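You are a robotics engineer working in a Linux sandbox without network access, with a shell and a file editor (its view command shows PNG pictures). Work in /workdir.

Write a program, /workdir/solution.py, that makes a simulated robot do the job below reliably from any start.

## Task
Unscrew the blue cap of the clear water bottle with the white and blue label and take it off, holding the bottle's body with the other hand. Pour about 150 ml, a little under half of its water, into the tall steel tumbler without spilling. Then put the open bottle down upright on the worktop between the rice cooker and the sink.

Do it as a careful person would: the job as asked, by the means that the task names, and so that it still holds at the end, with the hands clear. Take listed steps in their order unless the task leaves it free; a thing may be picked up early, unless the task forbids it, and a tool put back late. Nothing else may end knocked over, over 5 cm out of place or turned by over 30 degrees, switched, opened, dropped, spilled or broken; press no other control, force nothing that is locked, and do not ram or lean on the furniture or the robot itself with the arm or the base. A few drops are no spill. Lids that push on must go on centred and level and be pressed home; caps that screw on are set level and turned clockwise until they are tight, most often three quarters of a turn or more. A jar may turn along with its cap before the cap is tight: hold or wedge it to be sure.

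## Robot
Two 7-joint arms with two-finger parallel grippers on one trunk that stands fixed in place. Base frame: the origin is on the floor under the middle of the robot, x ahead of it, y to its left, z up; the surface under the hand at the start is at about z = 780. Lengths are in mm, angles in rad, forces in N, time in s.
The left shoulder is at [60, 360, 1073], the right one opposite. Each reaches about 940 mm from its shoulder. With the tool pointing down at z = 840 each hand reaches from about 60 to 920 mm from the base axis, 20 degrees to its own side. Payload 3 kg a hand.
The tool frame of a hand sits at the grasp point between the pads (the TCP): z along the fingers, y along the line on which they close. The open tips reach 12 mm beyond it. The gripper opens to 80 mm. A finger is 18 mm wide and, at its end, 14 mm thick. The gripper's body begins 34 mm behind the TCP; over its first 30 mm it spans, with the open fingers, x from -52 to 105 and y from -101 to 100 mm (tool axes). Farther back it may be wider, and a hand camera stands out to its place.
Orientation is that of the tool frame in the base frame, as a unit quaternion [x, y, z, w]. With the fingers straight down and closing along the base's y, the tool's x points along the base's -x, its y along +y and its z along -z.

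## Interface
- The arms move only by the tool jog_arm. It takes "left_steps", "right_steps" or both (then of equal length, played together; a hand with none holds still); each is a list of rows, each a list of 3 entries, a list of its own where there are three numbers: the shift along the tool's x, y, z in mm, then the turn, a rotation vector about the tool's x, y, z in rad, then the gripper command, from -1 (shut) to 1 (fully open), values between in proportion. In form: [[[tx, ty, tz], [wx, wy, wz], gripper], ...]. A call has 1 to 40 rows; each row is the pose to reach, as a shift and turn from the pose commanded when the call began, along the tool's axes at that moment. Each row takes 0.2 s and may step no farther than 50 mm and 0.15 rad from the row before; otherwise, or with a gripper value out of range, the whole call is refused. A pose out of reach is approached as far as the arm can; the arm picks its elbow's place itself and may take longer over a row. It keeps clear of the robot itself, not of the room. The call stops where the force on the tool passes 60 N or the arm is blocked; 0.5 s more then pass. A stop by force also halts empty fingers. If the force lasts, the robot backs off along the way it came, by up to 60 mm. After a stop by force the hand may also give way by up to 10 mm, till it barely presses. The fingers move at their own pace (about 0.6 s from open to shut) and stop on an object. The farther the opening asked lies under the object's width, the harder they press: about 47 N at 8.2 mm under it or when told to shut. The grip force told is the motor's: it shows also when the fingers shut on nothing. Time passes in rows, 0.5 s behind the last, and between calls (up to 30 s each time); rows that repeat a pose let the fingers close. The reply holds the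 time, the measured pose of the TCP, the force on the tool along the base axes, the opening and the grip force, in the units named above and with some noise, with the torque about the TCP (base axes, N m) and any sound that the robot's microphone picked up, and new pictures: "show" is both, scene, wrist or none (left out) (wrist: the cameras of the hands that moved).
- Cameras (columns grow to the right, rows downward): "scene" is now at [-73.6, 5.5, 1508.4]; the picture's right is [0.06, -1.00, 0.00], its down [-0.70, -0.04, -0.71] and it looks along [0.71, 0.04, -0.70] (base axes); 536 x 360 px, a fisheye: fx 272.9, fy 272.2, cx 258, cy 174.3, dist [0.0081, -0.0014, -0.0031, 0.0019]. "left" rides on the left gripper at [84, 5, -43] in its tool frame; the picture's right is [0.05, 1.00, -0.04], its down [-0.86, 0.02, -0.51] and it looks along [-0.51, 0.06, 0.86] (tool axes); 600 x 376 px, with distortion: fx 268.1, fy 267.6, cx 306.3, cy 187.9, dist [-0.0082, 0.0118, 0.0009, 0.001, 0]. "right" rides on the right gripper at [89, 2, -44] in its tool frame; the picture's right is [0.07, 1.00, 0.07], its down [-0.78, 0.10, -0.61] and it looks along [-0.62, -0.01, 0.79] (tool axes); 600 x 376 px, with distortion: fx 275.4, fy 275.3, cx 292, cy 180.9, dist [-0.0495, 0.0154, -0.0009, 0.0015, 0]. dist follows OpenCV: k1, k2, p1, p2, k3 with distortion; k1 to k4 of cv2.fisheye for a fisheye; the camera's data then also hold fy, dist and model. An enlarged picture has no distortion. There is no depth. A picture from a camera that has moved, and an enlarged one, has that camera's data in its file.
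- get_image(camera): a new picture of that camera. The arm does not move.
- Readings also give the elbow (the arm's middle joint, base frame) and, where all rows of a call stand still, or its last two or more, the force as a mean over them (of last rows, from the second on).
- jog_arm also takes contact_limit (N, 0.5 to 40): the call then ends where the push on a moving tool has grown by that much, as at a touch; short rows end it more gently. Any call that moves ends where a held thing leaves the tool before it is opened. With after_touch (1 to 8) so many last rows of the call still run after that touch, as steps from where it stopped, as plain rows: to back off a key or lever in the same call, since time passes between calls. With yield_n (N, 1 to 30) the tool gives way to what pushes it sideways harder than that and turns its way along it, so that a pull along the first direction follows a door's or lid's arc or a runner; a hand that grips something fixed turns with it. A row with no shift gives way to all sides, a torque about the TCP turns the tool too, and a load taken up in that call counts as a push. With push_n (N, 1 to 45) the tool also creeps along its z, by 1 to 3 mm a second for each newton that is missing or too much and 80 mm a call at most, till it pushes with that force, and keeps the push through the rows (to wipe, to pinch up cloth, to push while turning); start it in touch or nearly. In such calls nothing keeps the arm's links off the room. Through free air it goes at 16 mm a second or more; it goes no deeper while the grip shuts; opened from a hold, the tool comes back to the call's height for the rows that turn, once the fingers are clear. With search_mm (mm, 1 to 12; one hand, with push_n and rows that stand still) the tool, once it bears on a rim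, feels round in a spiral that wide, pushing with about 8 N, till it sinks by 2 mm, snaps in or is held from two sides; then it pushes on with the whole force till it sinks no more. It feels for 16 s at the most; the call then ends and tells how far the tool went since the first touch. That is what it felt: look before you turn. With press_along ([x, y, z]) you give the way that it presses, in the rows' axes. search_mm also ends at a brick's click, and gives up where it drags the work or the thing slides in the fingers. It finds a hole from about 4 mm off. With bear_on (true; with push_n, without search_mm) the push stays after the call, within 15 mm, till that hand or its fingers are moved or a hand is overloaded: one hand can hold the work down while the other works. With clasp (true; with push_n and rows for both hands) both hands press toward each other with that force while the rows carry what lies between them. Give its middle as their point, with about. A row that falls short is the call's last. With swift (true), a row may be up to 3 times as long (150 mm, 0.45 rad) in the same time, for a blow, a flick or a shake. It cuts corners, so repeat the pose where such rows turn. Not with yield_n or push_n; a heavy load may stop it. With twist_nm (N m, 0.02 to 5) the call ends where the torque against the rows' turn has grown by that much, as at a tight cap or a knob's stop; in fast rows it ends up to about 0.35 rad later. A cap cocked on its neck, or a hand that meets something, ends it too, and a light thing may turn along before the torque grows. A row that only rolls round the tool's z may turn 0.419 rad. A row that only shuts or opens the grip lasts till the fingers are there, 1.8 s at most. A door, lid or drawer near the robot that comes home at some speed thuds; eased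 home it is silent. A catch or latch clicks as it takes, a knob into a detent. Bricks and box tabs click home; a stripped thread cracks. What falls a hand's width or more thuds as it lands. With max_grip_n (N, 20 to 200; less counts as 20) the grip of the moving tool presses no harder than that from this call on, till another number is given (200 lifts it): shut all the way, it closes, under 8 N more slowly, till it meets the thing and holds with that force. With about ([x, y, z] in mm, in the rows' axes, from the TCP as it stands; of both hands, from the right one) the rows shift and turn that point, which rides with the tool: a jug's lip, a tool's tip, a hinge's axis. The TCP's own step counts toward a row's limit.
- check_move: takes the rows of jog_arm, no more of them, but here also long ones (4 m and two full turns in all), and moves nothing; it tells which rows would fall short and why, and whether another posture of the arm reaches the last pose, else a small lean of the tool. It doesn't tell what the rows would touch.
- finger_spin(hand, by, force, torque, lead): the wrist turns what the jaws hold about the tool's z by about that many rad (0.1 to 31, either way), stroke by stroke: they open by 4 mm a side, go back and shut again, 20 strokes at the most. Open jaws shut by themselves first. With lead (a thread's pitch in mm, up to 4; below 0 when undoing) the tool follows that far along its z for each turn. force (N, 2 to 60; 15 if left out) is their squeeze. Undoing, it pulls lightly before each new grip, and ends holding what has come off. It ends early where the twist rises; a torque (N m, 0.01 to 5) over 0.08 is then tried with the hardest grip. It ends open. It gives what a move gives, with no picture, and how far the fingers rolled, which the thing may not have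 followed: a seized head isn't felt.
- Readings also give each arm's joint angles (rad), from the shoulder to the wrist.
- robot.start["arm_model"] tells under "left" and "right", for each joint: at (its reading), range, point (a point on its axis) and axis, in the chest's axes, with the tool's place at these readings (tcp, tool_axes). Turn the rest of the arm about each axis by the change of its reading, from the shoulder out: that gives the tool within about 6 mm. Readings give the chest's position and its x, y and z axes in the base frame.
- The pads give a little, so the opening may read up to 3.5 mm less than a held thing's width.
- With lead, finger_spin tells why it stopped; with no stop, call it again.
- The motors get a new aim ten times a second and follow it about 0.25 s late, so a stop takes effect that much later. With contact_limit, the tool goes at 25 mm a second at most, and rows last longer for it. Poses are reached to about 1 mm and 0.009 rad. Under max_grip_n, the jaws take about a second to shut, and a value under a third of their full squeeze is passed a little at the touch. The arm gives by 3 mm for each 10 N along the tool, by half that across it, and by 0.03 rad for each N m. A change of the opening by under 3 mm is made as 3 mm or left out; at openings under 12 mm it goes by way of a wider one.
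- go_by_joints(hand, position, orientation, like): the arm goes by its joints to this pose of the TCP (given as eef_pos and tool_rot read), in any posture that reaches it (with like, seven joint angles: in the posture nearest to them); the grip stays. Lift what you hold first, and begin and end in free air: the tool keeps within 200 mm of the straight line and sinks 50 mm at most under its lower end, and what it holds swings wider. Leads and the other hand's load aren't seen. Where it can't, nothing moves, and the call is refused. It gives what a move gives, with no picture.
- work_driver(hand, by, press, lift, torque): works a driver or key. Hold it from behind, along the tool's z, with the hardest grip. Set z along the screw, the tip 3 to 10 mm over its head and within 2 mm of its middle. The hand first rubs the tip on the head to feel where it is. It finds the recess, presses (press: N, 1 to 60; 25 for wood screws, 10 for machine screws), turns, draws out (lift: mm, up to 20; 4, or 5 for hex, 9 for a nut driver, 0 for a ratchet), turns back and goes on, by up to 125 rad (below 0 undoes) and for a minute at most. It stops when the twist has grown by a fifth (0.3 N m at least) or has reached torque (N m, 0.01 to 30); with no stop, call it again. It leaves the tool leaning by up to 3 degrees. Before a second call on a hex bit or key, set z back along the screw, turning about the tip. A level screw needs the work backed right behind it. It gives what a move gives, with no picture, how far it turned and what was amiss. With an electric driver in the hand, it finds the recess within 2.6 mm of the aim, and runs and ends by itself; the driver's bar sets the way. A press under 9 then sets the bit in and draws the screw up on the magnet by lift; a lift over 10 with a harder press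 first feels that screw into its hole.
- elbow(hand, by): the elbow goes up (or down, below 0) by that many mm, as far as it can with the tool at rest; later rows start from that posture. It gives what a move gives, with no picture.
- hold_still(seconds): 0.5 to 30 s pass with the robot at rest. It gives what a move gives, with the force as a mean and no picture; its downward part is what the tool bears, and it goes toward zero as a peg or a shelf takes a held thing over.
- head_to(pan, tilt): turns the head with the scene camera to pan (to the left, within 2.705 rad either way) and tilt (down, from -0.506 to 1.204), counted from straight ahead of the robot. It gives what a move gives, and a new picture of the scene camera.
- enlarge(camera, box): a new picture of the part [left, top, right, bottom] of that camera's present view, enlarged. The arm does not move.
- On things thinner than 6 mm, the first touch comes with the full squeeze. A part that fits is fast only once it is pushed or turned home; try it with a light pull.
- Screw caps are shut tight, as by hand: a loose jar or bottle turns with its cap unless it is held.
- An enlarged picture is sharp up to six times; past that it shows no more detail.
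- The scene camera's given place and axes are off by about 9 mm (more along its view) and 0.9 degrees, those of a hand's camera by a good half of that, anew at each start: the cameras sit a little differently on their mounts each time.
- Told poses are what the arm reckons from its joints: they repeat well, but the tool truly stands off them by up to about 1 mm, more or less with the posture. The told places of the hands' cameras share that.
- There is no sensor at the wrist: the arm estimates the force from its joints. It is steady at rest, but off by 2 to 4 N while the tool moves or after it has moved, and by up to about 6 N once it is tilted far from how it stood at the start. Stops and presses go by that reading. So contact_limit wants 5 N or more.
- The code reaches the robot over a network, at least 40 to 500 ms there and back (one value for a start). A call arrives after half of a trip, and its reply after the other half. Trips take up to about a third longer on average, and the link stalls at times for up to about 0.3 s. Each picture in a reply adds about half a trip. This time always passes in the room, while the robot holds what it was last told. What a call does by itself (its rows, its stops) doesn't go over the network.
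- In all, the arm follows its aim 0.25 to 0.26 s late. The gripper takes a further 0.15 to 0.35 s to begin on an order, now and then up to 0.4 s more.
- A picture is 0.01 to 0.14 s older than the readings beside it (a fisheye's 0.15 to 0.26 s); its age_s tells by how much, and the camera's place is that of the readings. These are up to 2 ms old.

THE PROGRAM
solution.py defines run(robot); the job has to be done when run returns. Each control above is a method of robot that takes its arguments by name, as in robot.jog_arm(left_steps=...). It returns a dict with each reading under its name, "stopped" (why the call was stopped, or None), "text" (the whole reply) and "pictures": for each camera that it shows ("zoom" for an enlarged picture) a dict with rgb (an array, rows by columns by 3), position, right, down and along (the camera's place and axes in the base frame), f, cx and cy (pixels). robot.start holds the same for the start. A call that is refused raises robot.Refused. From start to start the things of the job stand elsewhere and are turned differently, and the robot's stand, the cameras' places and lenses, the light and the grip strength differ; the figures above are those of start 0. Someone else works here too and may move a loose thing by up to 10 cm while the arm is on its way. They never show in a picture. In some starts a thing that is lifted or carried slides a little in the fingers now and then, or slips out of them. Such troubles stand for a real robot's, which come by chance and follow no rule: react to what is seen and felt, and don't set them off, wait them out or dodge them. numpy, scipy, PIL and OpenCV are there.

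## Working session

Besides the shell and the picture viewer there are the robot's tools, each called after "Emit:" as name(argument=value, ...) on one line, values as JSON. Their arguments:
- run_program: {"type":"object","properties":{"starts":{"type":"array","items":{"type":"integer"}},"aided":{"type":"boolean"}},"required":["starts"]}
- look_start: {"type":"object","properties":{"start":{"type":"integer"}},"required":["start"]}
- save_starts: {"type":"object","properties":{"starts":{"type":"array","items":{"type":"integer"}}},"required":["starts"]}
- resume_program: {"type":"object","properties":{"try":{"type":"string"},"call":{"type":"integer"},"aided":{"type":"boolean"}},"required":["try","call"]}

Start 0 reads:
time: 0.0
left_eef_pos: [590.3, 283.6, 1233.7]
left_tool_rot: [0.0, 1.0, 0.0, 0.0]
left_contact_force: [0.0, 0.0, 0.0]
left_moment: [0.0, 0.0, 0.0]
left_grip_width: 80.0
left_gripper_force: 0.1
left_joint angles: [0.068, -0.079, 0.072, 1.742, 0.005, 1.477, 0.138]
left_elbow: [117.1, 350.2, 1393.9]
right_eef_pos: [612.3, -280.3, 1302.5]
right_tool_rot: [0.0, 1.0, 0.0, 0.001]
right_contact_force: [0.0, 0.0, 0.0]
right_moment: [0.0, 0.0, 0.0]
right_grip_width: 80.0
right_gripper_force: 0.0
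right_joint angles: [0.075, 0.047, 0.072, 1.412, -0.003, 1.681, 0.145]
right_elbow: [156.0, -346.9, 1385.1]
chest position: [0.1, -0.1, 1073.1]
chest axes: [[1.0, 0.0, 0.0], [0.0, 1.0, 0.0], [0.0, 0.0, 1.0]]
head pan, tilt: [0.059, 0.78]
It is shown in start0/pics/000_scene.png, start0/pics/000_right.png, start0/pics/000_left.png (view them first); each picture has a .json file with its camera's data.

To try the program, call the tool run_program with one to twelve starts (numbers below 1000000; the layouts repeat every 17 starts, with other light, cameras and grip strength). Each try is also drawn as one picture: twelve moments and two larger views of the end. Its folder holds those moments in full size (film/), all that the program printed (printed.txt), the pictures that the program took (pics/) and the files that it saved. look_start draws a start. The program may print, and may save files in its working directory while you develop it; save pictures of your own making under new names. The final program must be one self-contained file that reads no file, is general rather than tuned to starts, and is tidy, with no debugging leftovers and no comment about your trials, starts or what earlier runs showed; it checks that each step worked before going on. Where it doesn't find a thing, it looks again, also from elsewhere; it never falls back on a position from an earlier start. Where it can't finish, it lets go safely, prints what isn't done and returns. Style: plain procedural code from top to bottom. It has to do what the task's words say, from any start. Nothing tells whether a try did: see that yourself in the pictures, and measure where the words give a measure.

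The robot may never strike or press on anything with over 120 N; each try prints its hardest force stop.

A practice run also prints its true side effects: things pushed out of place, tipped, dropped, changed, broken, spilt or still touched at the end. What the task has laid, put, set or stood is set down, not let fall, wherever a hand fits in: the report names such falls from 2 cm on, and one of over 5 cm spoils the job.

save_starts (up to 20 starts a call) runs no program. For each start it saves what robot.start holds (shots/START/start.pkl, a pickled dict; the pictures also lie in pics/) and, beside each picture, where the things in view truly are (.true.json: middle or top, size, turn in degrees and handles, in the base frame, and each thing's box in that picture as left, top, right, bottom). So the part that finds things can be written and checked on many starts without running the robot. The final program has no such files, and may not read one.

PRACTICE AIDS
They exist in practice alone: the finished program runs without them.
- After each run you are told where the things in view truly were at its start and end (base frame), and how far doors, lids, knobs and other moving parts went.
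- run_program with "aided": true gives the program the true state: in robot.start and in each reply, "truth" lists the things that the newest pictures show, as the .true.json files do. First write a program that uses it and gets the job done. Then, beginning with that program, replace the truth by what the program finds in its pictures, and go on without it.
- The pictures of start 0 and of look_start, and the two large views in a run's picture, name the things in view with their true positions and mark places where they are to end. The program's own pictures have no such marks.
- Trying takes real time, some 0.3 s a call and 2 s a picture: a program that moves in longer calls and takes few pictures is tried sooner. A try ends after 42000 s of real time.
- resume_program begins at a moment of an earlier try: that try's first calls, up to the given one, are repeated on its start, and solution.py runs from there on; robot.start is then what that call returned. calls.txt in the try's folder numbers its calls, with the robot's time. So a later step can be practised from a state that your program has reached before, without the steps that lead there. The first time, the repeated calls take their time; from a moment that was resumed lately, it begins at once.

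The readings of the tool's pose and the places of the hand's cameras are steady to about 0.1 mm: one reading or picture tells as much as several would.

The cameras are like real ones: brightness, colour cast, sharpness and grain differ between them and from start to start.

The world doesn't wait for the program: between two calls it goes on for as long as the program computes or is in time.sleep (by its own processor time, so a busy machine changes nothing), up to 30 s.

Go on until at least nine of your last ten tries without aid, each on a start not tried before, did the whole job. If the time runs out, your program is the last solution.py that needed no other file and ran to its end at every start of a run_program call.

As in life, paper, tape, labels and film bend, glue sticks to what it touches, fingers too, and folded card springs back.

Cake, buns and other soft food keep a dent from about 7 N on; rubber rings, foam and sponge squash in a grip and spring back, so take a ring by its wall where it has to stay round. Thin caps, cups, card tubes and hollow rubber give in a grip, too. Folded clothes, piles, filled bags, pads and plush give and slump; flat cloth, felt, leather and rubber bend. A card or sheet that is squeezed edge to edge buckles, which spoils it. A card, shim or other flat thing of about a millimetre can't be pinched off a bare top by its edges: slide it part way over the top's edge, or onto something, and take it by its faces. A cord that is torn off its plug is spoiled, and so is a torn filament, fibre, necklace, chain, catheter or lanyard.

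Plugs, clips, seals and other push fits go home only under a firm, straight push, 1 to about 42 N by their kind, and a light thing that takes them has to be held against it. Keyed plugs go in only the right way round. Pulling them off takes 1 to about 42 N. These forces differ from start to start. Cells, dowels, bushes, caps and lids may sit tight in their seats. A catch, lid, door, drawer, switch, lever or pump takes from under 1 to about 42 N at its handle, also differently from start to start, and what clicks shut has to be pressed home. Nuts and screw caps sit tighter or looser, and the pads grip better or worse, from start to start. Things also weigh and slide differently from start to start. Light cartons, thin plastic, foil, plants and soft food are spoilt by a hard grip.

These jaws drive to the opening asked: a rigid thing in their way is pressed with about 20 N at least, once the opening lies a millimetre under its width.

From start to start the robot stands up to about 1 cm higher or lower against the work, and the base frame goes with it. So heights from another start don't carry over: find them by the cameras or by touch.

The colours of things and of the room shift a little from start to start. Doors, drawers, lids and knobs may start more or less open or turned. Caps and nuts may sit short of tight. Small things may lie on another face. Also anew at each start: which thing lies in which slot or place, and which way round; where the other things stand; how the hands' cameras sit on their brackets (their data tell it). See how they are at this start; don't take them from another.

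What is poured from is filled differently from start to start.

```bash
cd /workdir; ls -laR . | head -50; cat start0/pics/*.json; nproc; free -g; python3 -c "import cv2, scipy, numpy; print(cv2.__version__, scipy.__version__, numpy.__version__)"
```

```text
.:
total 16
drwxr-xr-x  4 agent agent 4096 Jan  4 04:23 .
drwxr-xr-x 22 root  root  4096 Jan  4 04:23 ..
drwxr-xr-x  2 agent agent 4096 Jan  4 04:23 pics
drwxr-xr-x  3 agent agent 4096 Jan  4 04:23 start0

./pics:
total 8
drwxr-xr-x 2 agent agent 4096 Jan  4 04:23 .
drwxr-xr-x 4 agent agent 4096 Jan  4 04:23 ..

./start0:
total 12
drwxr-xr-x 3 agent agent 4096 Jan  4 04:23 .
drwxr-xr-x 4 agent agent 4096 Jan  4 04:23 ..
drwxr-xr-x 2 agent agent 4096 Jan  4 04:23 pics

./start0/pics:
total 816
drwxr-xr-x 2 agent agent   4096 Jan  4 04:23 .
drwxr-xr-x 3 agent agent   4096 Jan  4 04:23 ..
-rw-r--r-- 1 agent agent    272 Jan  1  1970 000_left.json
-rw-r--r-- 1 agent agent 249991 Jan  1  1970 000_left.png
-rw-r--r-- 1 agent agent    277 Jan  1  1970 000_right.json
-rw-r--r-- 1 agent agent 274264 Jan  1  1970 000_right.png
-rw-r--r-- 1 agent agent    271 Jan  1  1970 000_scene.json
-rw-r--r-- 1 agent agent 285954 Jan  1  1970 000_scene.png
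{"position": [506.6, 289.4, 1275.8], "right": [-0.0485, 0.9982, 0.0368], "down": [0.8577, 0.0227, 0.5138], "along": [0.512, 0.0564, -0.8572], "f": 268.1, "cx": 306.3, "cy": 187.9, "fy": 267.6, "dist": [-0.0082, 0.0118, 0.0009, 0.001, 0], "model": "radial", "age_s": 0.035}{"position": [523.2, -279.2, 1347.9], "right": [-0.0703, 0.995, -0.0713], "down": [0.7805, 0.0994, 0.6172], "along": [0.6212, -0.0123, -0.7836], "f": 275.4, "cx": 292.0, "cy": 180.9, "fy": 275.3, "dist": [-0.0495, 0.0154, -0.0009, 0.0015, 0], "model": "radial", "age_s": 0.048}{"position": [-73.6, 5.5, 1508.4], "right": [0.0599, -0.9982, 0.0], "down": [-0.7024, -0.0422, -0.7106], "along": [0.7093, 0.0426, -0.7036], "f": 272.9, "cx": 258.0, "cy": 174.3, "fy": 272.2, "dist": [0.0081, -0.0014, -0.0031, 0.0019], "model": "fisheye", "age_s": 0.186}2
               total        used        free      shared  buff/cache   available
Mem:               3           0           3           0           0           3
Swap:              0           0           0
4.12.0 1.16.1 2.3.5
```

View /workdir/start0/pics/000_scene.png

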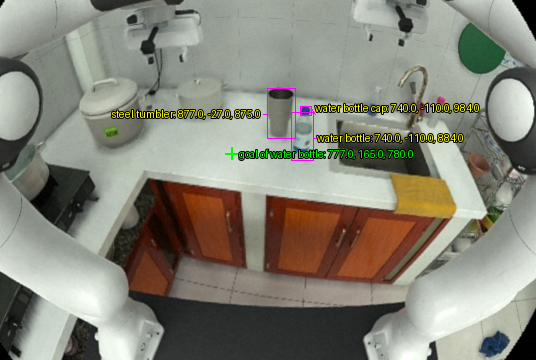

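View /workdir/start0/pics/000_right.png

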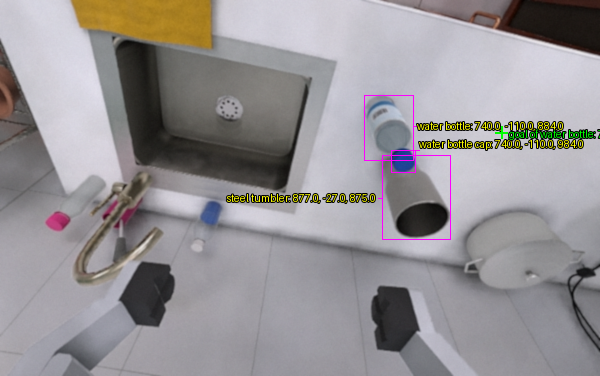

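View /workdir/start0/pics/000_left.png

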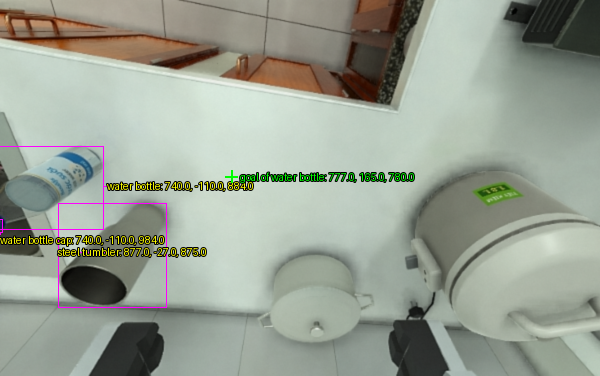

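Emit:
save_starts(starts=[0,1,2,3,4,5,6,7,8,9,10,11,12,13,14,15,16])

```text
shots/0: start.pkl, pics/000_scene.true.json, pics/000_right.true.json, pics/000_left.true.json
shots/1: start.pkl, pics/000_scene.true.json, pics/000_right.true.json, pics/000_left.true.json
shots/2: start.pkl, pics/000_scene.true.json, pics/000_right.true.json, pics/000_left.true.json
shots/3: start.pkl, pics/000_scene.true.json, pics/000_right.true.json, pics/000_left.true.json
shots/4: start.pkl, pics/000_scene.true.json, pics/000_right.true.json, pics/000_left.true.json
shots/5: start.pkl, pics/000_scene.true.json, pics/000_right.true.json, pics/000_left.true.json
shots/6: start.pkl, pics/000_scene.true.json, pics/000_right.true.json, pics/000_left.true.json
shots/7: start.pkl, pics/000_scene.true.json, pics/000_right.true.json, pics/000_left.true.json
shots/8: start.pkl, pics/000_scene.true.json, pics/000_right.true.json, pics/000_left.true.json
shots/9: start.pkl, pics/000_scene.true.json, pics/000_right.true.json, pics/000_left.true.json
shots/10: start.pkl, pics/000_scene.true.json, pics/000_right.true.json, pics/000_left.true.json
shots/11: start.pkl, pics/000_scene.true.json, pics/000_right.true.json, pics/000_left.true.json
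shots/12: start.pkl, pics/000_scene.true.json, pics/000_right.true.json, pics/000_left.true.json
shots/13: start.pkl, pics/000_scene.true.json, pics/000_right.true.json, pics/000_left.true.json
shots/14: start.pkl, pics/000_scene.true.json, pics/000_right.true.json, pics/000_left.true.json
shots/15: start.pkl, pics/000_scene.true.json, pics/000_right.true.json, pics/000_left.true.json
shots/16: start.pkl, pics/000_scene.true.json, pics/000_right.true.json, pics/000_left.true.json
```

```bash
cd /workdir; ls shots/0 shots/0/pics; cat shots/0/pics/*.true.json; python3 -c "
import pickle
s=pickle.load(open('shots/0/start.pkl','rb'))
for k,v in s.items():
    if k=='pictures':
        for c,p in v.items(): print(c,{a:(b if a!='rgb' else b.shape) for a,b in p.items()})
    else: print(k,repr(v))
"
```

```text
shots/0:
pics
start.pkl

shots/0/pics:
000_left.json
000_left.png
000_left.true.json
000_right.json
000_right.png
000_right.true.json
000_scene.json
000_scene.png
000_scene.true.json
{"time_s": 0.0, "things": [{"name": "water bottle", "centre": [740.0, -110.0, 884.0], "size": [62.0, 62.0, 208.0], "yaw": -170.0, "tilt": 0, "foot_top_z": [780.0, 988.0], "box": [-2, 146, 103, 229]}, {"name": "steel tumbler", "centre": [877.0, -27.0, 875.0], "size": [102.0, 97.0, 190.0], "yaw": 21.0, "tilt": 0, "foot_top_z": [780.0, 970.0], "box": [58, 203, 166, 307]}, {"name": "back worktop", "top": [777.0, 165.0, 780.0], "size": [660.0, 300.0], "yaw": -97.0}, {"name": "water bottle cap", "centre": [740.0, -110.0, 984.0], "size": [33.0, 33.0, 16.0], "yaw": -170.0, "tilt": 0, "foot_top_z": [976.0, 992.0], "box": [-2, 219, 2, 232]}]}{"time_s": 0.0, "things": [{"name": "water bottle", "centre": [740.0, -110.0, 884.0], "size": [62.0, 62.0, 208.0], "yaw": -170.0, "tilt": 0, "foot_top_z": [780.0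, 988.0], "box": [364, 95, 413, 160]}, {"name": "steel tumbler", "centre": [877.0, -27.0, 875.0], "size": [102.0, 97.0, 190.0], "yaw": 21.0, "tilt": 0, "foot_top_z": [780.0, 970.0], "box": [382, 155, 450, 239]}, {"name": "back worktop", "top": [777.0, 165.0, 780.0], "size": [660.0, 300.0], "yaw": -97.0}, {"name": "water bottle cap", "centre": [740.0, -110.0, 984.0], "size": [33.0, 33.0, 16.0], "yaw": -170.0, "tilt": 0, "foot_top_z": [976.0, 992.0], "box": [391, 150, 415, 172]}]}{"time_s": 0.0, "things": [{"name": "water bottle", "centre": [740.0, -110.0, 884.0], "size": [62.0, 62.0, 208.0], "yaw": -170.0, "tilt": 0, "foot_top_z": [780.0, 988.0], "box": [291, 112, 313, 160]}, {"name": "steel tumbler", "centre": [877.0, -27.0, 875.0], "size": [102.0, 97.0, 190.0], "yaw": 21.0, "tilt": 0, "foot_top_z": [780.0, 970.0], "box": [267, 88, 295, 138]}, {"name": "back worktop", "top": [777.0, 165.0, 780.0], "size": [660.0, 300.0], "yaw": -97.0}, {"name": "water bottle cap", "centre": [740.0, -110.0, 984.0], "size": [33.0, 33.0, 16.0], "yaw": -170.0, "tilt": 0, "foot_top_z": [976.0, 992.0], "box": [300, 106, 311, 115]}]}stopped None
text 'time: 0.0\nleft_eef_pos: [590.3, 283.6, 1233.7]\nleft_tool_rot: [0.0, 1.0, 0.0, 0.0]\nleft_contact_force: [0.0, 0.0, 0.0]\nleft_moment: [0.0, 0.0, 0.0]\nleft_grip_width: 80.0\nleft_gripper_force: 0.1\nleft_joint angles: [0.068, -0.079, 0.072, 1.742, 0.005, 1.477, 0.138]\nleft_elbow: [117.1, 350.2, 1393.9]\nright_eef_pos: [612.3, -280.3, 1302.5]\nright_tool_rot: [0.0, 1.0, 0.0, 0.001]\nright_contact_force: [0.0, 0.0, 0.0]\nright_moment: [0.0, 0.0, 0.0]\nright_grip_width: 80.0\nright_gripper_force: 0.0\nright_joint angles: [0.075, 0.047, 0.072, 1.412, -0.003, 1.681, 0.145]\nright_elbow: [156.0, -346.9, 1385.1]\nchest position: [0.1, -0.1, 1073.1]\nchest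 axes: [[1.0, 0.0, 0.0], [0.0, 1.0, 0.0], [0.0, 0.0, 1.0]]\nhead pan, tilt: [0.059, 0.78]'
time 0.0
left_eef_pos [590.3, 283.6, 1233.7]
left_tool_rot [0.0, 1.0, 0.0, 0.0]
left_contact_force [0.0, 0.0, 0.0]
left_moment [0.0, 0.0, 0.0]
left_grip_width 80.0
left_gripper_force 0.1
left_joint angles [0.068, -0.079, 0.072, 1.742, 0.005, 1.477, 0.138]
left_elbow [117.1, 350.2, 1393.9]
right_eef_pos [612.3, -280.3, 1302.5]
right_tool_rot [0.0, 1.0, 0.0, 0.001]
right_contact_force [0.0, 0.0, 0.0]
right_moment [0.0, 0.0, 0.0]
right_grip_width 80.0
right_gripper_force 0.0
right_joint angles [0.075, 0.047, 0.072, 1.412, -0.003, 1.681, 0.145]
right_elbow [156.0, -346.9, 1385.1]
chest position [0.1, -0.1, 1073.1]
chest axes [[1.0, 0.0, 0.0], [0.0, 1.0, 0.0], [0.0, 0.0, 1.0]]
head pan, tilt [0.059, 0.78]
scene {'position': array([ -73.6,    5.5, 1508.4]), 'right': array([ 0.0599, -0.9982,  0.    ]), 'down': array([-0.7024, -0.0422, -0.7106]), 'along': array([ 0.7093,  0.0426, -0.7036]), 'f': 272.9, 'cx': 258.0, 'cy': 174.3, 'fy': 272.2, 'dist': array([ 0.0081, -0.0014, -0.0031,  0.0019]), 'model': 'fisheye', 'age_s': 0.186, 'rgb': (360, 536, 3)}
right {'position': array([ 523.2, -279.2, 1347.9]), 'right': array([-0.0703,  0.995 , -0.0713]), 'down': array([0.7805, 0.0994, 0.6172]), 'along': array([ 0.6212, -0.0123, -0.7836]), 'f': 275.4, 'cx': 292.0, 'cy': 180.9, 'fy': 275.3, 'dist': array([-0.0495,  0.0154, -0.0009,  0.0015,  0.    ]), 'model': 'radial', 'age_s': 0.048, 'rgb': (376, 600, 3)}
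left {'position': array([ 506.6,  289.4, 1275.8]), 'right': array([-0.0485,  0.9982,  0.0368]), 'down': array([0.8577, 0.0227, 0.5138]), 'along': array([ 0.512 ,  0.0564, -0.8572]), 'f': 268.1, 'cx': 306.3, 'cy': 187.9, 'fy': 267.6, 'dist': array([-0.0082,  0.0118,  0.0009,  0.001 ,  0.    ]), 'model': 'radial', 'age_s': 0.035, 'rgb': (376, 600, 3)}
arm_model {'left': {'at': [0.06737, -0.07837, 0.07208, 1.74271, 0.00611, 1.47655, 0.13858], 'range': [[-2.86234, 2.86234], [-1.72788, 1.72788], [-2.86234, 2.86234], [0.10472, 3.03687], [-2.86234, 2.86234], [-0.57596, 3.12414], [-3.64774, 2.07694]], 'point': [[60.0, 360.0, 0.0], [60.0, 360.0, 0.0], [35.3, 361.7, 315.0], [116.8, 350.2, 321.5], [503.0, 295.8, 367.6], [503.0, 295.8, 367.6], [590.2, 283.6, 260.7]], 'axis': [[0.0, 0.0, -1.0], [0.0673, 0.9977, 0.0], [0.078, -0.0053, -0.9969], [0.1388, 0.9903, 0.0056], [-0.986, 0.1376, 0.0937], [0.1382, 0.9904, -0.0004], [-0.0003, 0.0004, 1.0]], 'slides': [False, False, False, False, False, False, False], 'tcp': [590.2, 283.6, 160.7], 'tool_axes': [[-1.0, 0.0001, -0.0003], [0.0001, 1.0, -0.0004], [0.0003, -0.0004, -1.0]]}, 'right': {'at': [0.0754, 0.0473, 0.07069, 1.41197, -0.00419, 1.68162, 0.14573], 'range': [[-2.86234, 2.86234], [-1.72788, 1.72788], [-2.86234, 2.86234], [0.10472, 3.03687], [-2.86234, 2.86234], [-0.57596, 3.12414], [-3.64774, 2.07694]], 'point': [[60.0, -360.0, 0.0], [60.0, -360.0, 0.0], [74.9, -358.9, 315.6], [156.4, -346.9, 311.8], [524.9, -293.1, 436.5], [524.9, -293.1, 436.5], [612.1, -280.4, 329.6]], 'axis': [[0.0, 0.0, 1.0], [-0.0753, 0.9972, 0.0], [0.0472, 0.0036, 0.9989], [-0.1455, 0.9893, 0.0033], [0.9832, 0.1443, 0.1114], [-0.1451, 0.9894, -0.0008], [0.001, -0.0007, -1.0]], 'slides': [False, False, False, False, False, False, False], 'tcp': [612.2, -280.5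, 229.6], 'tool_axes': [[-1.0, 0.0001, -0.001], [0.0001, 1.0, -0.0007], [0.001, -0.0007, -1.0]]}}
```

```bash
cd /workdir; cat > summ.py <<'E'
import pickle, json, sys, numpy as np, cv2
ims=[]
for i in range(17):
    s=pickle.load(open(f'shots/{i}/start.pkl','rb'))
    t={}
    for c in ['scene','left','right']:
        for th in json.load(open(f'shots/{i}/pics/000_{c}.true.json'))['things']: t[th['name']]=th
    print(i, 'L',s['left_eef_pos'],'R',s['right_eef_pos'], s['head pan, tilt'], s['scene']['position'])
    for n,th in t.items(): print('   ',n,{k:v for k,v in th.items() if k not in('name','box')})
    ims.append(s['scene']['rgb'])
for k in range(3):
    sub=ims[k*6:k*6+6]
    sub=[cv2.resize(x,(536,360)) for x in sub]
    while len(sub)<6: sub.append(np.zeros_like(sub[0]))
    cv2.imwrite(f'pics/sc{k}.png',np.vstack([np.hstack(sub[:3]),np.hstack(sub[3:])])[:,:,::-1])
E
python3 summ.py
```

```text
Traceback (most recent call last):
  File "/workdir/summ.py", line 8, in <module>
    print(i, 'L',s['left_eef_pos'],'R',s['right_eef_pos'], s['head pan, tilt'], s['scene']['position'])
                                                                                ~^^^^^^^^^
KeyError: 'scene'
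```

```bash
cd /workdir; sed -i "s/s\['scene'\]/s['pictures']['scene']/g" summ.py; python3 summ.py
```

```text
0 L [590.3, 283.6, 1233.7] R [612.3, -280.3, 1302.5] [0.059, 0.78] [ -73.6    5.5 1508.4]
    water bottle {'centre': [740.0, -110.0, 884.0], 'size': [62.0, 62.0, 208.0], 'yaw': -170.0, 'tilt': 0, 'foot_top_z': [780.0, 988.0]}
    steel tumbler {'centre': [877.0, -27.0, 875.0], 'size': [102.0, 97.0, 190.0], 'yaw': 21.0, 'tilt': 0, 'foot_top_z': [780.0, 970.0]}
    back worktop {'top': [777.0, 165.0, 780.0], 'size': [660.0, 300.0], 'yaw': -97.0}
    water bottle cap {'centre': [740.0, -110.0, 984.0], 'size': [33.0, 33.0, 16.0], 'yaw': -170.0, 'tilt': 0, 'foot_top_z': [976.0, 992.0]}
1 L [363.4, 522.8, 1199.2] R [483.7, 39.7, 1236.4] [1.175, 1.014] [-134.8   69.8 1489. ]
    water bottle {'centre': [530.0, 468.0, 878.0], 'size': [62.0, 62.0, 208.0], 'yaw': 75.0, 'tilt': 0, 'foot_top_z': [774.0, 982.0]}
    steel tumbler {'centre': [612.0, 816.0, 869.0], 'size': [102.0, 97.0, 190.0], 'yaw': 159.0, 'tilt': 0, 'foot_top_z': [774.0, 964.0]}
    back worktop {'top': [348.0, 723.0, 774.0], 'size': [660.0, 300.0], 'yaw': -46.0}
    water bottle cap {'centre': [530.0, 468.0, 978.0], 'size': [33.0, 33.0, 16.0], 'yaw': 75.0, 'tilt': 0, 'foot_top_z': [970.0, 986.0]}
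2 L [554.9, 72.7, 1260.0] R [525.3, -435.3, 1301.1] [0.271, 0.869] [ -81.7   22.7 1500.6]
    water bottle {'centre': [700.0, -249.0, 890.0], 'size': [62.0, 62.0, 208.0], 'yaw': 65.0, 'tilt': 0, 'foot_top_z': [786.0, 994.0]}
    steel tumbler {'centre': [925.0, -147.0, 881.0], 'size': [102.0, 97.0, 190.0], 'yaw': -35.0, 'tilt': 0, 'foot_top_z': [786.0, 976.0]}
    back worktop {'top': [893.0, -40.0, 786.0], 'size': [660.0, 300.0], 'yaw': -128.0}
    water bottle cap {'centre': [700.0, -249.0, 990.0], 'size': [33.0, 33.0, 16.0], 'yaw': 65.0, 'tilt': 0, 'foot_top_z': [982.0, 998.0]}
3 L [593.6, 225.4, 1266.9] R [519.0, -277.1, 1239.6] [-0.14, 0.431] [ -61.1  -14.4 1542.8]
    water bottle {'centre': [768.0, -89.0, 874.0], 'size': [62.0, 62.0, 208.0], 'yaw': 34.0, 'tilt': 0, 'foot_top_z': [770.0, 978.0]}
    steel tumbler {'centre': [898.0, 68.0, 865.0], 'size': [102.0, 97.0, 190.0], 'yaw': 32.0, 'tilt': 0, 'foot_top_z': [770.0, 960.0]}
    back worktop {'top': [803.0, 233.0, 770.0], 'size': [660.0, 300.0], 'yaw': -89.0}
    water bottle cap {'centre': [768.0, -89.0, 974.0], 'size': [33.0, 33.0, 16.0], 'yaw': 34.0, 'tilt': 0, 'foot_top_z': [966.0, 982.0]}
4 L [581.1, 380.5, 1233.6] R [524.8, -137.4, 1208.0] [-0.192, 0.681] [ -70.1  -18.2 1517.7]
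    water bottle {'centre': [692.0, 18.0, 884.0], 'size': [62.0, 62.0, 208.0], 'yaw': 65.0, 'tilt': 0, 'foot_top_z': [780.0, 988.0]}
    steel tumbler {'centre': [879.0, 113.0, 875.0], 'size': [102.0, 97.0, 190.0], 'yaw': 23.0, 'tilt': 0, 'foot_top_z': [780.0, 970.0]}
    back worktop {'top': [733.0, 334.0, 780.0], 'size': [660.0, 300.0], 'yaw': -89.0}
    water bottle cap {'centre': [692.0, 18.0, 983.0], 'size': [33.0, 33.0, 16.0], 'yaw': 65.0, 'tilt': 0, 'foot_top_z': [975.0, 991.0]}
5 L [563.3, 238.0, 1250.0] R [470.1, -121.5, 1306.5] [0.321, 0.564] [ -68.9   31.7 1529.3]
    water bottle {'centre': [693.0, -13.0, 889.0], 'size': [62.0, 62.0, 208.0], 'yaw': 149.0, 'tilt': 0, 'foot_top_z': [785.0, 993.0]}
    steel tumbler {'centre': [916.0, 128.0, 880.0], 'size': [102.0, 97.0, 190.0], 'yaw': -145.0, 'tilt': 0, 'foot_top_z': [785.0, 975.0]}
    back worktop {'top': [741.0, 254.0, 785.0], 'size': [660.0, 300.0], 'yaw': -94.0}
    water bottle cap {'centre': [693.0, -13.0, 988.0], 'size': [33.0, 33.0, 16.0], 'yaw': 149.0, 'tilt': 0, 'foot_top_z': [980.0, 996.0]}
6 L [457.5, 269.2, 1310.4] R [532.5, -142.2, 1287.5] [0.017, 0.913] [-8.1300e+01  1.3000e+00  1.4971e+03]
    water bottle {'centre': [699.0, 45.0, 886.0], 'size': [62.0, 62.0, 208.0], 'yaw': -76.0, 'tilt': 0, 'foot_top_z': [782.0, 990.0]}
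    steel tumbler {'centre': [961.0, 225.0, 877.0], 'size': [102.0, 97.0, 190.0], 'yaw': 34.0, 'tilt': 0, 'foot_top_z': [782.0, 972.0]}
    back worktop {'top': [727.0, 339.0, 782.0], 'size': [660.0, 300.0], 'yaw': -86.0}
    water bottle cap {'centre': [699.0, 45.0, 986.0], 'size': [33.0, 33.0, 16.0], 'yaw': -76.0, 'tilt': 0, 'foot_top_z': [978.0, 994.0]}
7 L [534.7, 206.3, 1276.7] R [577.8, -191.9, 1297.1] [0.038, 0.642] [ -66.8    3.6 1521.5]
    water bottle {'centre': [734.0, -53.0, 881.0], 'size': [62.0, 62.0, 208.0], 'yaw': -71.0, 'tilt': 0, 'foot_top_z': [777.0, 985.0]}
    steel tumbler {'centre': [966.0, 131.0, 873.0], 'size': [102.0, 97.0, 190.0], 'yaw': -31.0, 'tilt': 0, 'foot_top_z': [777.0, 968.0]}
    back worktop {'top': [764.0, 236.0, 778.0], 'size': [660.0, 300.0], 'yaw': -94.0}
    water bottle cap {'centre': [734.0, -53.0, 981.0], 'size': [33.0, 33.0, 16.0], 'yaw': -71.0, 'tilt': 0, 'foot_top_z': [973.0, 989.0]}
8 L [579.6, 348.9, 1212.5] R [526.5, -160.3, 1232.2] [0.29, 0.387] [ -63.8   29.9 1547.3]
    water bottle {'centre': [715.0, -2.0, 876.0], 'size': [62.0, 62.0, 208.0], 'yaw': 175.0, 'tilt': 0, 'foot_top_z': [772.0, 980.0]}
    steel tumbler {'centre': [829.0, 181.0, 867.0], 'size': [102.0, 97.0, 190.0], 'yaw': -39.0, 'tilt': 0, 'foot_top_z': [772.0, 962.0]}
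    back worktop {'top': [722.0, 300.0, 772.0], 'size': [660.0, 300.0], 'yaw': -86.0}
    water bottle cap {'centre': [715.0, -2.0, 975.0], 'size': [33.0, 33.0, 16.0], 'yaw': 175.0, 'tilt': 0, 'foot_top_z': [967.0, 983.0]}
9 L [539.6, 259.8, 1274.3] R [580.0, -141.1, 1298.8] [-0.271, 0.99] [ -89.5  -20.6 1490.9]
    water bottle {'centre': [703.0, 20.0, 884.0], 'size': [62.0, 62.0, 208.0], 'yaw': -8.0, 'tilt': 0, 'foot_top_z': [780.0, 988.0]}
    steel tumbler {'centre': [957.0, 93.0, 875.0], 'size': [102.0, 97.0, 190.0], 'yaw': -84.0, 'tilt': 0, 'foot_top_z': [780.0, 970.0]}
    back worktop {'top': [738.0, 317.0, 780.0], 'size': [660.0, 300.0], 'yaw': -92.0}
    water bottle cap {'centre': [703.0, 20.0, 984.0], 'size': [33.0, 33.0, 16.0], 'yaw': -8.0, 'tilt': 0, 'foot_top_z': [976.0, 992.0]}
10 L [502.7, 219.2, 1256.7] R [537.2, -146.1, 1252.0] [0.26, 0.904] [ -83.5   21.3 1497.7]
    water bottle {'centre': [664.0, -37.0, 879.0], 'size': [62.0, 62.0, 208.0], 'yaw': 157.0, 'tilt': 0, 'foot_top_z': [775.0, 983.0]}
    steel tumbler {'centre': [779.0, 158.0, 870.0], 'size': [102.0, 97.0, 190.0], 'yaw': 164.0, 'tilt': 0, 'foot_top_z': [775.0, 965.0]}
    back worktop {'top': [719.0, 245.0, 775.0], 'size': [660.0, 300.0], 'yaw': -90.0}
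    water bottle cap {'centre': [664.0, -37.0, 978.0], 'size': [33.0, 33.0, 16.0], 'yaw': 157.0, 'tilt': 0, 'foot_top_z': [970.0, 986.0]}
11 L [496.5, 351.9, 1235.4] R [481.2, -62.6, 1309.6] [0.616, 0.686] [ -86.1   55.1 1517.3]
    water bottle {'centre': [646.0, 49.0, 883.0], 'size': [62.0, 62.0, 208.0], 'yaw': -28.0, 'tilt': 0, 'foot_top_z': [779.0, 987.0]}
    steel tumbler {'centre': [966.0, 280.0, 874.0], 'size': [102.0, 97.0, 190.0], 'yaw': -6.0, 'tilt': 0, 'foot_top_z': [779.0, 969.0]}
    back worktop {'top': [700.0, 329.0, 779.0], 'size': [660.0, 300.0], 'yaw': -87.0}
    water bottle cap {'centre': [646.0, 49.0, 983.0], 'size': [33.0, 33.0, 16.0], 'yaw': -28.0, 'tilt': 0, 'foot_top_z': [975.0, 991.0]}
12 L [523.2, 433.4, 1221.2] R [615.4, -166.3, 1245.9] [0.747, 0.88] [-101.8   57.6 1499.8]
    water bottle {'centre': [707.0, 43.0, 889.0], 'size': [62.0, 62.0, 208.0], 'yaw': -2.0, 'tilt': 0, 'foot_top_z': [785.0, 993.0]}
    steel tumbler {'centre': [836.0, 317.0, 881.0], 'size': [102.0, 97.0, 190.0], 'yaw': 162.0, 'tilt': 0, 'foot_top_z': [785.0, 976.0]}
    back worktop {'top': [700.0, 346.0, 786.0], 'size': [660.0, 300.0], 'yaw': -83.0}
    water bottle cap {'centre': [707.0, 43.0, 989.0], 'size': [33.0, 33.0, 16.0], 'yaw': -2.0, 'tilt': 0, 'foot_top_z': [981.0, 997.0]}
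13 L [613.2, 323.7, 1234.9] R [610.6, -190.9, 1276.6] [-0.283, 0.986] [ -89.5  -21.7 1491. ]
    water bottle {'centre': [705.0, -72.0, 881.0], 'size': [62.0, 62.0, 208.0], 'yaw': 178.0, 'tilt': 0, 'foot_top_z': [777.0, 985.0]}
    steel tumbler {'centre': [919.0, 59.0, 872.0], 'size': [102.0, 97.0, 190.0], 'yaw': 28.0, 'tilt': 0, 'foot_top_z': [777.0, 967.0]}
    back worktop {'top': [774.0, 232.0, 777.0], 'size': [660.0, 300.0], 'yaw': -94.0}
    water bottle cap {'centre': [705.0, -72.0, 981.0], 'size': [33.0, 33.0, 16.0], 'yaw': 178.0, 'tilt': 0, 'foot_top_z': [973.0, 989.0]}
14 L [425.1, 313.4, 1255.5] R [518.6, -86.0, 1197.2] [0.637, 0.714] [ -88.5   56.  1514.5]
    water bottle {'centre': [626.0, 9.0, 879.0], 'size': [62.0, 62.0, 208.0], 'yaw': -99.0, 'tilt': 0, 'foot_top_z': [775.0, 983.0]}
    steel tumbler {'centre': [830.0, 145.0, 870.0], 'size': [102.0, 97.0, 190.0], 'yaw': -110.0, 'tilt': 0, 'foot_top_z': [775.0, 965.0]}
    back worktop {'top': [687.0, 299.0, 775.0], 'size': [660.0, 300.0], 'yaw': -85.0}
    water bottle cap {'centre': [626.0, 9.0, 979.0], 'size': [33.0, 33.0, 16.0], 'yaw': -99.0, 'tilt': 0, 'foot_top_z': [971.0, 987.0]}
15 L [455.7, 166.3, 1303.1] R [452.7, -174.3, 1286.0] [0.178, 0.923] [ -83.4   14.5 1496.1]
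    water bottle {'centre': [737.0, -71.0, 876.0], 'size': [62.0, 62.0, 208.0], 'yaw': 12.0, 'tilt': 0, 'foot_top_z': [772.0, 980.0]}
    steel tumbler {'centre': [874.0, 143.0, 868.0], 'size': [102.0, 97.0, 190.0], 'yaw': -20.0, 'tilt': 0, 'foot_top_z': [772.0, 963.0]}
    back worktop {'top': [748.0, 216.0, 773.0], 'size': [660.0, 300.0], 'yaw': -95.0}
    water bottle cap {'centre': [737.0, -71.0, 976.0], 'size': [33.0, 33.0, 16.0], 'yaw': 12.0, 'tilt': 0, 'foot_top_z': [968.0, 984.0]}
16 L [541.7, 234.2, 1206.6] R [633.5, -212.6, 1264.2] [0.522, 0.89] [ -91.1   41.9 1498.8]
    water bottle {'centre': [693.0, -85.0, 880.0], 'size': [62.0, 62.0, 208.0], 'yaw': -155.0, 'tilt': 0, 'foot_top_z': [776.0, 984.0]}
    steel tumbler {'centre': [972.0, 137.0, 871.0], 'size': [102.0, 97.0, 190.0], 'yaw': 13.0, 'tilt': 0, 'foot_top_z': [776.0, 966.0]}
    back worktop {'top': [740.0, 214.0, 776.0], 'size': [660.0, 300.0], 'yaw': -92.0}
    water bottle cap {'centre': [693.0, -85.0, 979.0], 'size': [33.0, 33.0, 16.0], 'yaw': -155.0, 'tilt': 0, 'foot_top_z': [971.0, 987.0]}
```

View /workdir/pics/sc0.png

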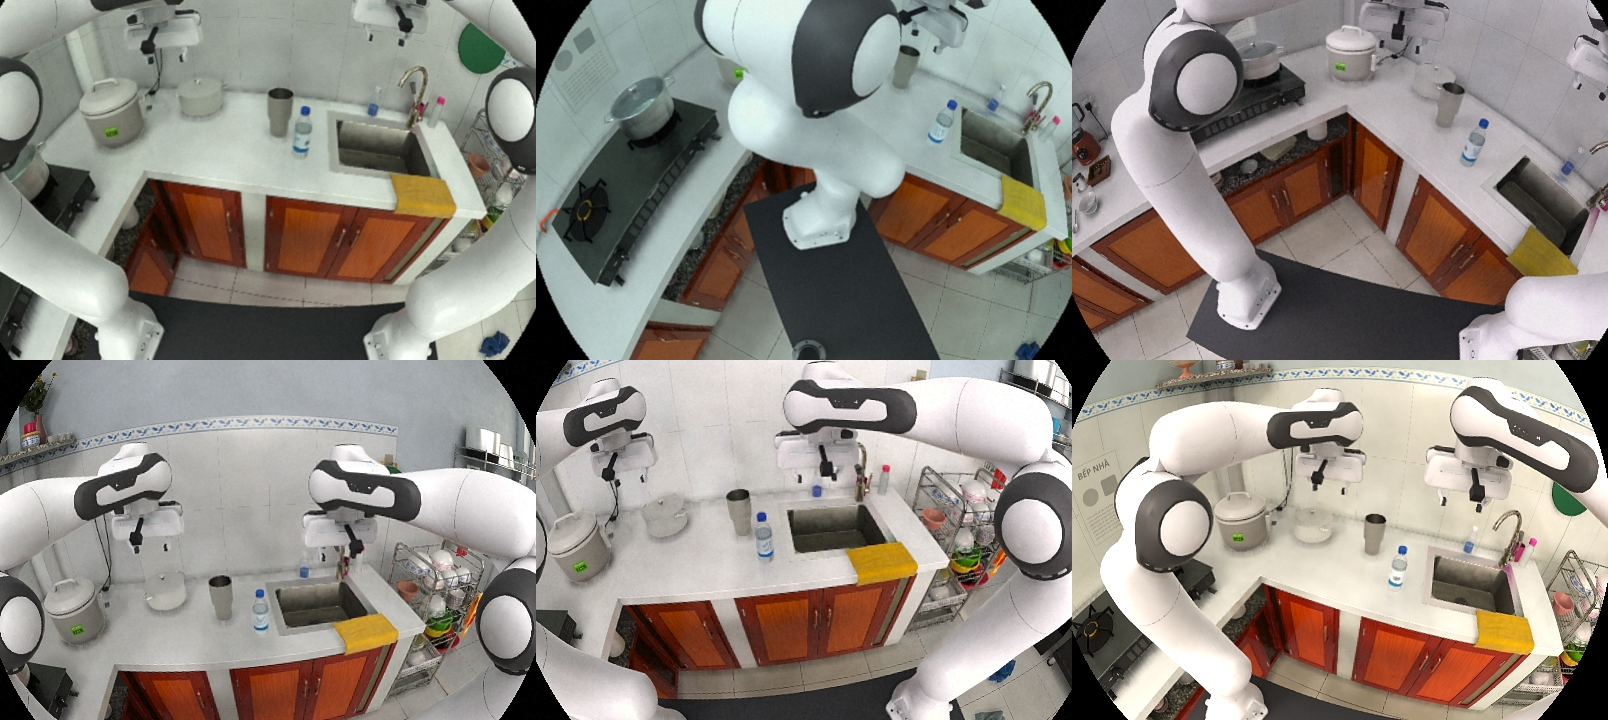

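View /workdir/pics/sc1.png

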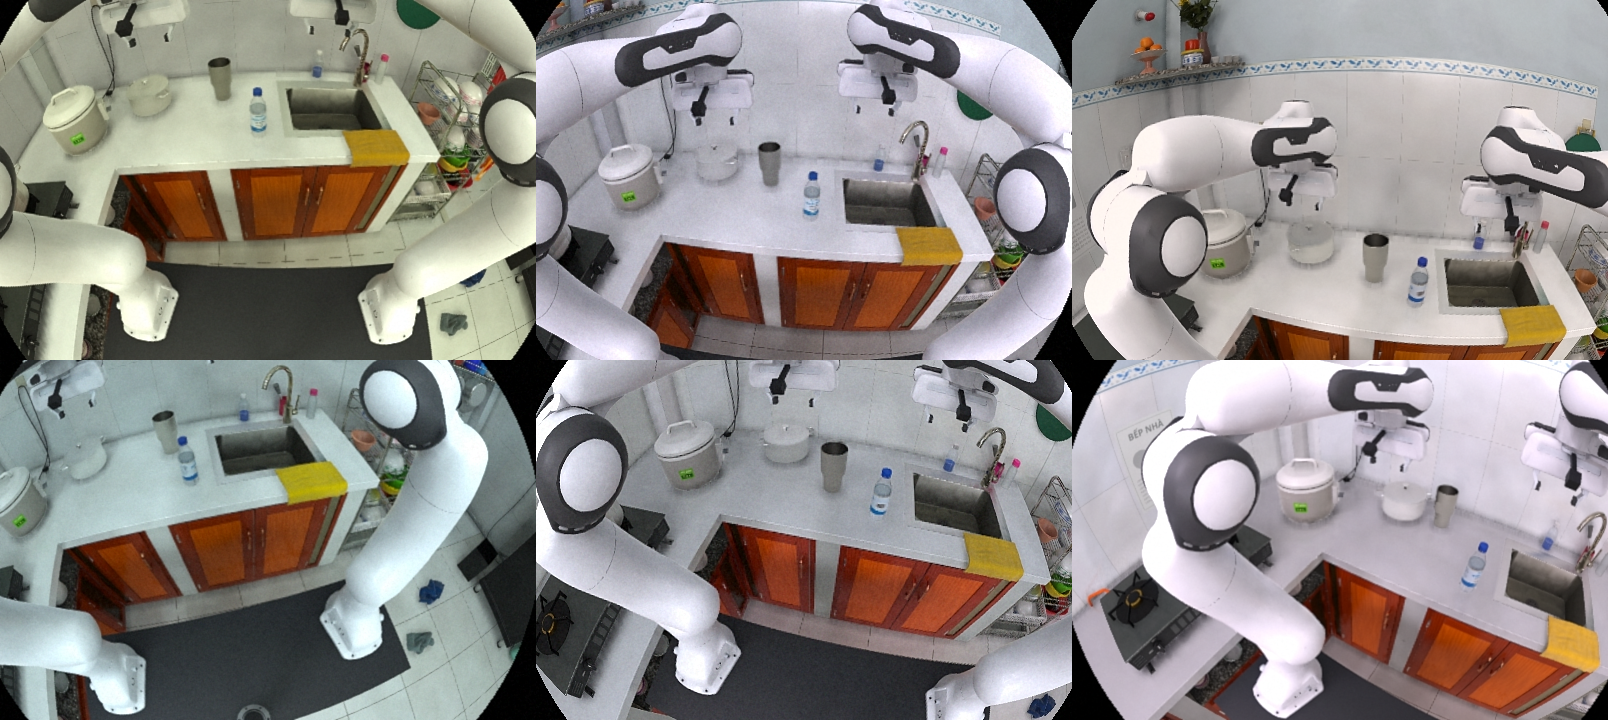

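View /workdir/pics/sc2.png

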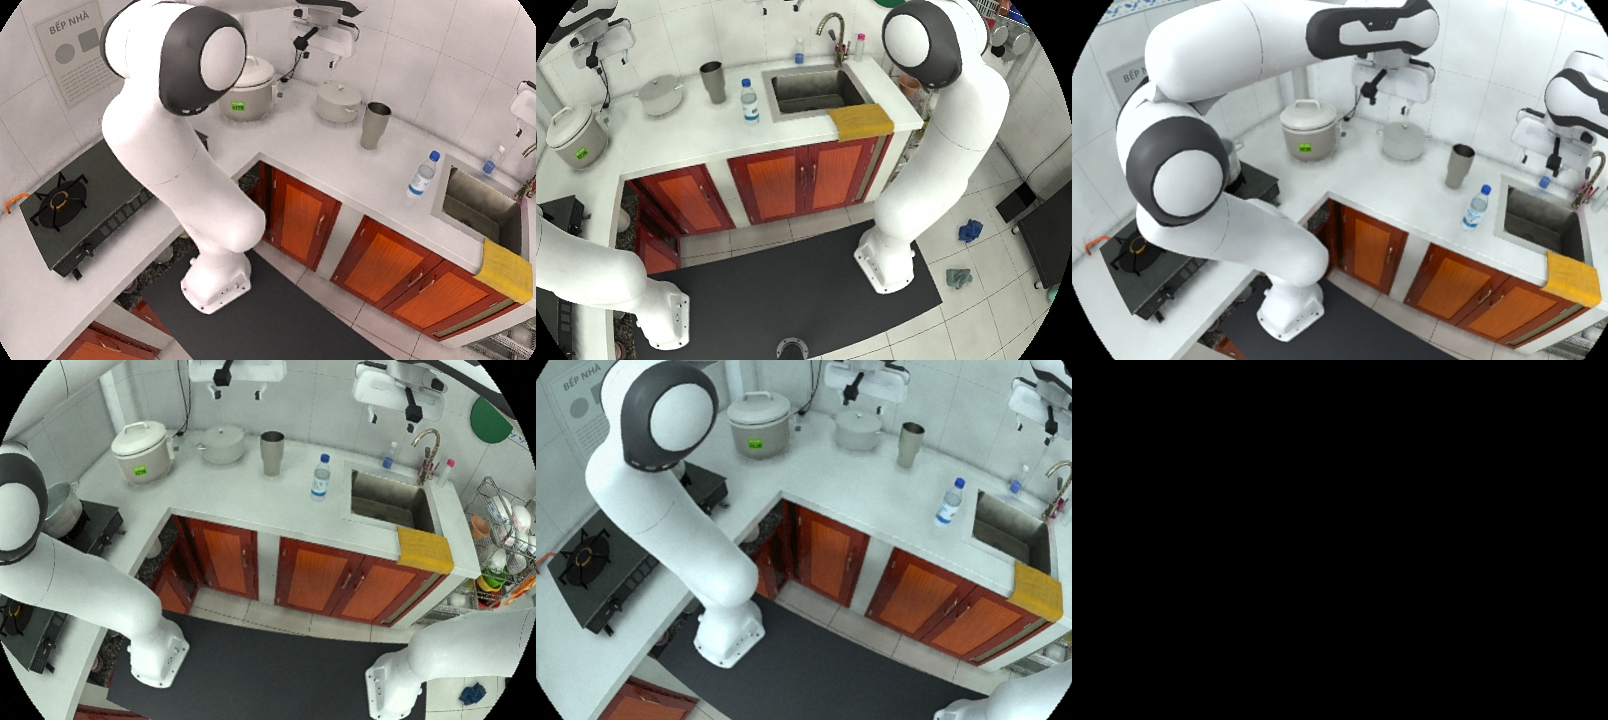

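```bash
cd /workdir; cat > frames.py <<'E'
import pickle, json, numpy as np
np.set_printoptions(precision=0,suppress=True)
for i in range(17):
    t={}
    for c in ['scene','left','right']:
        for th in json.load(open(f'shots/{i}/pics/000_{c}.true.json'))['things']: t[th['name']]=th
    w=t['back worktop']; a=np.radians(w['yaw']+90); c=np.array(w['top'][:2])
    R=np.array([[np.cos(a),np.sin(a)],[-np.sin(a),np.cos(a)]])
    f=lambda p:R@(np.array(p[:2])-c)
    b=np.array(t['water bottle']['centre'][:2]); u=np.array(t['steel tumbler']['centre'][:2])
    L=np.array([60,360]);Rr=np.array([60,-360])
    print(i,'yaw',w['yaw']+90,'robot',f([0,0]),'bottle',f(b),'tumb',f(u),'dist b-t %.0f'%np.linalg.norm(b-u),'| L-b %.0f R-b %.0f L-t %.0f R-t %.0f L-g %.0f R-g %.0f'%tuple(np.linalg.norm(x-y) for x,y in[(L,b),(Rr,b),(L,u),(Rr,u),(L,c),(Rr,c)]))
E
python3 frames.py
```

```text
0 yaw -7.0 robot [-751. -258.] bottle [  -3. -277.] tumb [ 123. -178.] dist b-t 160 | L-b 827 R-b 724 L-t 904 R-t 882 L-g 743 R-g 889
1 yaw 44.0 robot [-753. -278.] bottle [ -46. -310.] tumb [ 255. -116.] dist b-t 358 | L-b 482 R-b 952 L-t 716 R-t 1299 L-g 463 R-g 1121
2 yaw -38.0 robot [-728. -518.] bottle [ -23. -284.] tumb [ 91. -65.] dist b-t 247 | L-b 883 R-b 650 L-t 1003 R-t 891 L-g 924 R-g 892
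3 yaw 1.0 robot [-807. -219.] bottle [ -41. -321.] tumb [  92. -167.] dist b-t 204 | L-b 838 R-b 758 L-t 887 R-t 941 L-g 754 R-g 951
4 yaw 1.0 robot [-739. -321.] bottle [ -47. -315.] tumb [ 142. -224.] dist b-t 210 | L-b 719 R-b 736 L-t 855 R-t 946 L-g 674 R-g 967
5 yaw -4.0 robot [-721. -305.] bottle [ -29. -270.] tumb [ 183. -113.] dist b-t 264 | L-b 735 R-b 722 L-t 887 R-t 985 L-g 689 R-g 917
6 yaw 4.0 robot [-749. -287.] bottle [ -48. -291.] tumb [ 225. -130.] dist b-t 318 | L-b 712 R-b 757 L-t 911 R-t 1074 L-g 667 R-g 966
7 yaw -4.0 robot [-746. -289.] bottle [ -10. -290.] tumb [209. -91.] dist b-t 296 | L-b 790 R-b 741 L-t 934 R-t 1030 L-g 715 R-g 922
8 yaw 4.0 robot [-741. -249.] bottle [ -28. -301.] tumb [  98. -126.] dist b-t 216 | L-b 748 R-b 746 L-t 790 R-t 940 L-g 665 R-g 935
9 yaw -2.0 robot [-726. -343.] bottle [ -25. -298.] tumb [ 227. -216.] dist b-t 264 | L-b 727 R-b 747 L-t 936 R-t 1005 L-g 679 R-g 958
10 yaw 0.0 robot [-719. -245.] bottle [ -55. -282.] tumb [ 60. -87.] dist b-t 226 | L-b 723 R-b 685 L-t 747 R-t 886 L-g 669 R-g 895
11 yaw 3.0 robot [-716. -292.] bottle [ -69. -277.] tumb [263. -63.] dist b-t 395 | L-b 663 R-b 715 L-t 910 R-t 1109 L-g 641 R-g 940
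12 yaw 7.0 robot [-737. -258.] bottle [ -30. -302.] tumb [131. -45.] dist b-t 303 | L-b 720 R-b 762 L-t 777 R-t 1030 L-g 640 R-g 953
13 yaw -4.0 robot [-756. -285.] bottle [ -48. -308.] tumb [ 157. -162.] dist b-t 251 | L-b 776 R-b 706 L-t 910 R-t 956 L-g 725 R-g 928
14 yaw 5.0 robot [-710. -238.] bottle [ -86. -284.] tumb [ 129. -166.] dist b-t 245 | L-b 666 R-b 676 L-t 799 R-t 921 L-g 630 R-g 910
15 yaw -5.0 robot [-726. -280.] bottle [  14. -287.] tumb [132. -62.] dist b-t 254 | L-b 803 R-b 736 L-t 842 R-t 957 L-g 703 R-g 897
16 yaw -2.0 robot [-732. -240.] bottle [ -37. -300.] tumb [235. -69.] dist b-t 357 | L-b 774 R-b 690 L-t 939 R-t 1039 L-g 695 R-g 890
```

Emit:
look_start(start=1)

```text
time: 0.0
left_eef_pos: [363.4, 522.8, 1199.2]
left_tool_rot: [0.001, 1.0, 0.0, 0.001]
left_contact_force: [0.0, 0.0, 0.0]
left_moment: [0.0, 0.0, 0.0]
left_grip_width: 80.0
left_gripper_force: 0.0
left_joint angles: [-0.408, -0.684, -0.061, 2.374, -0.038, 1.45, -0.452]
left_elbow: [-67.0, 311.0, 1369.9]
right_eef_pos: [483.7, 39.7, 1236.4]
right_tool_rot: [0.0, 1.0, 0.0, 0.0]
right_contact_force: [0.0, 0.0, 0.0]
right_moment: [0.0, 0.0, 0.0]
right_grip_width: 80.0
right_gripper_force: 0.0
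right_joint angles: [0.682, 0.077, 0.079, 1.548, -0.005, 1.517, 0.761]
right_elbow: [137.8, -288.0, 1381.9]
chest position: [0.2, -0.2, 1073.0]
chest axes: [[1.0, -0.0003, 0.0], [0.0003, 1.0, 0.0], [0.0, 0.0, 1.0]]
head pan, tilt: [1.175, 1.014]
pictures: runs/002_start1/pics/000_scene.png, runs/002_start1/pics/000_right.png, runs/002_start1/pics/000_left.png
```

```bash
cd /workdir; python3 -c "
import cv2,numpy as np
rows=[]
for i in [1,2,11]:
    rows.append(np.hstack([cv2.imread(f'shots/{i}/pics/000_{c}.png') for c in ['left','right']]))
cv2.imwrite('pics/h.png',np.vstack(rows))
"
```

```text
(no output)
```

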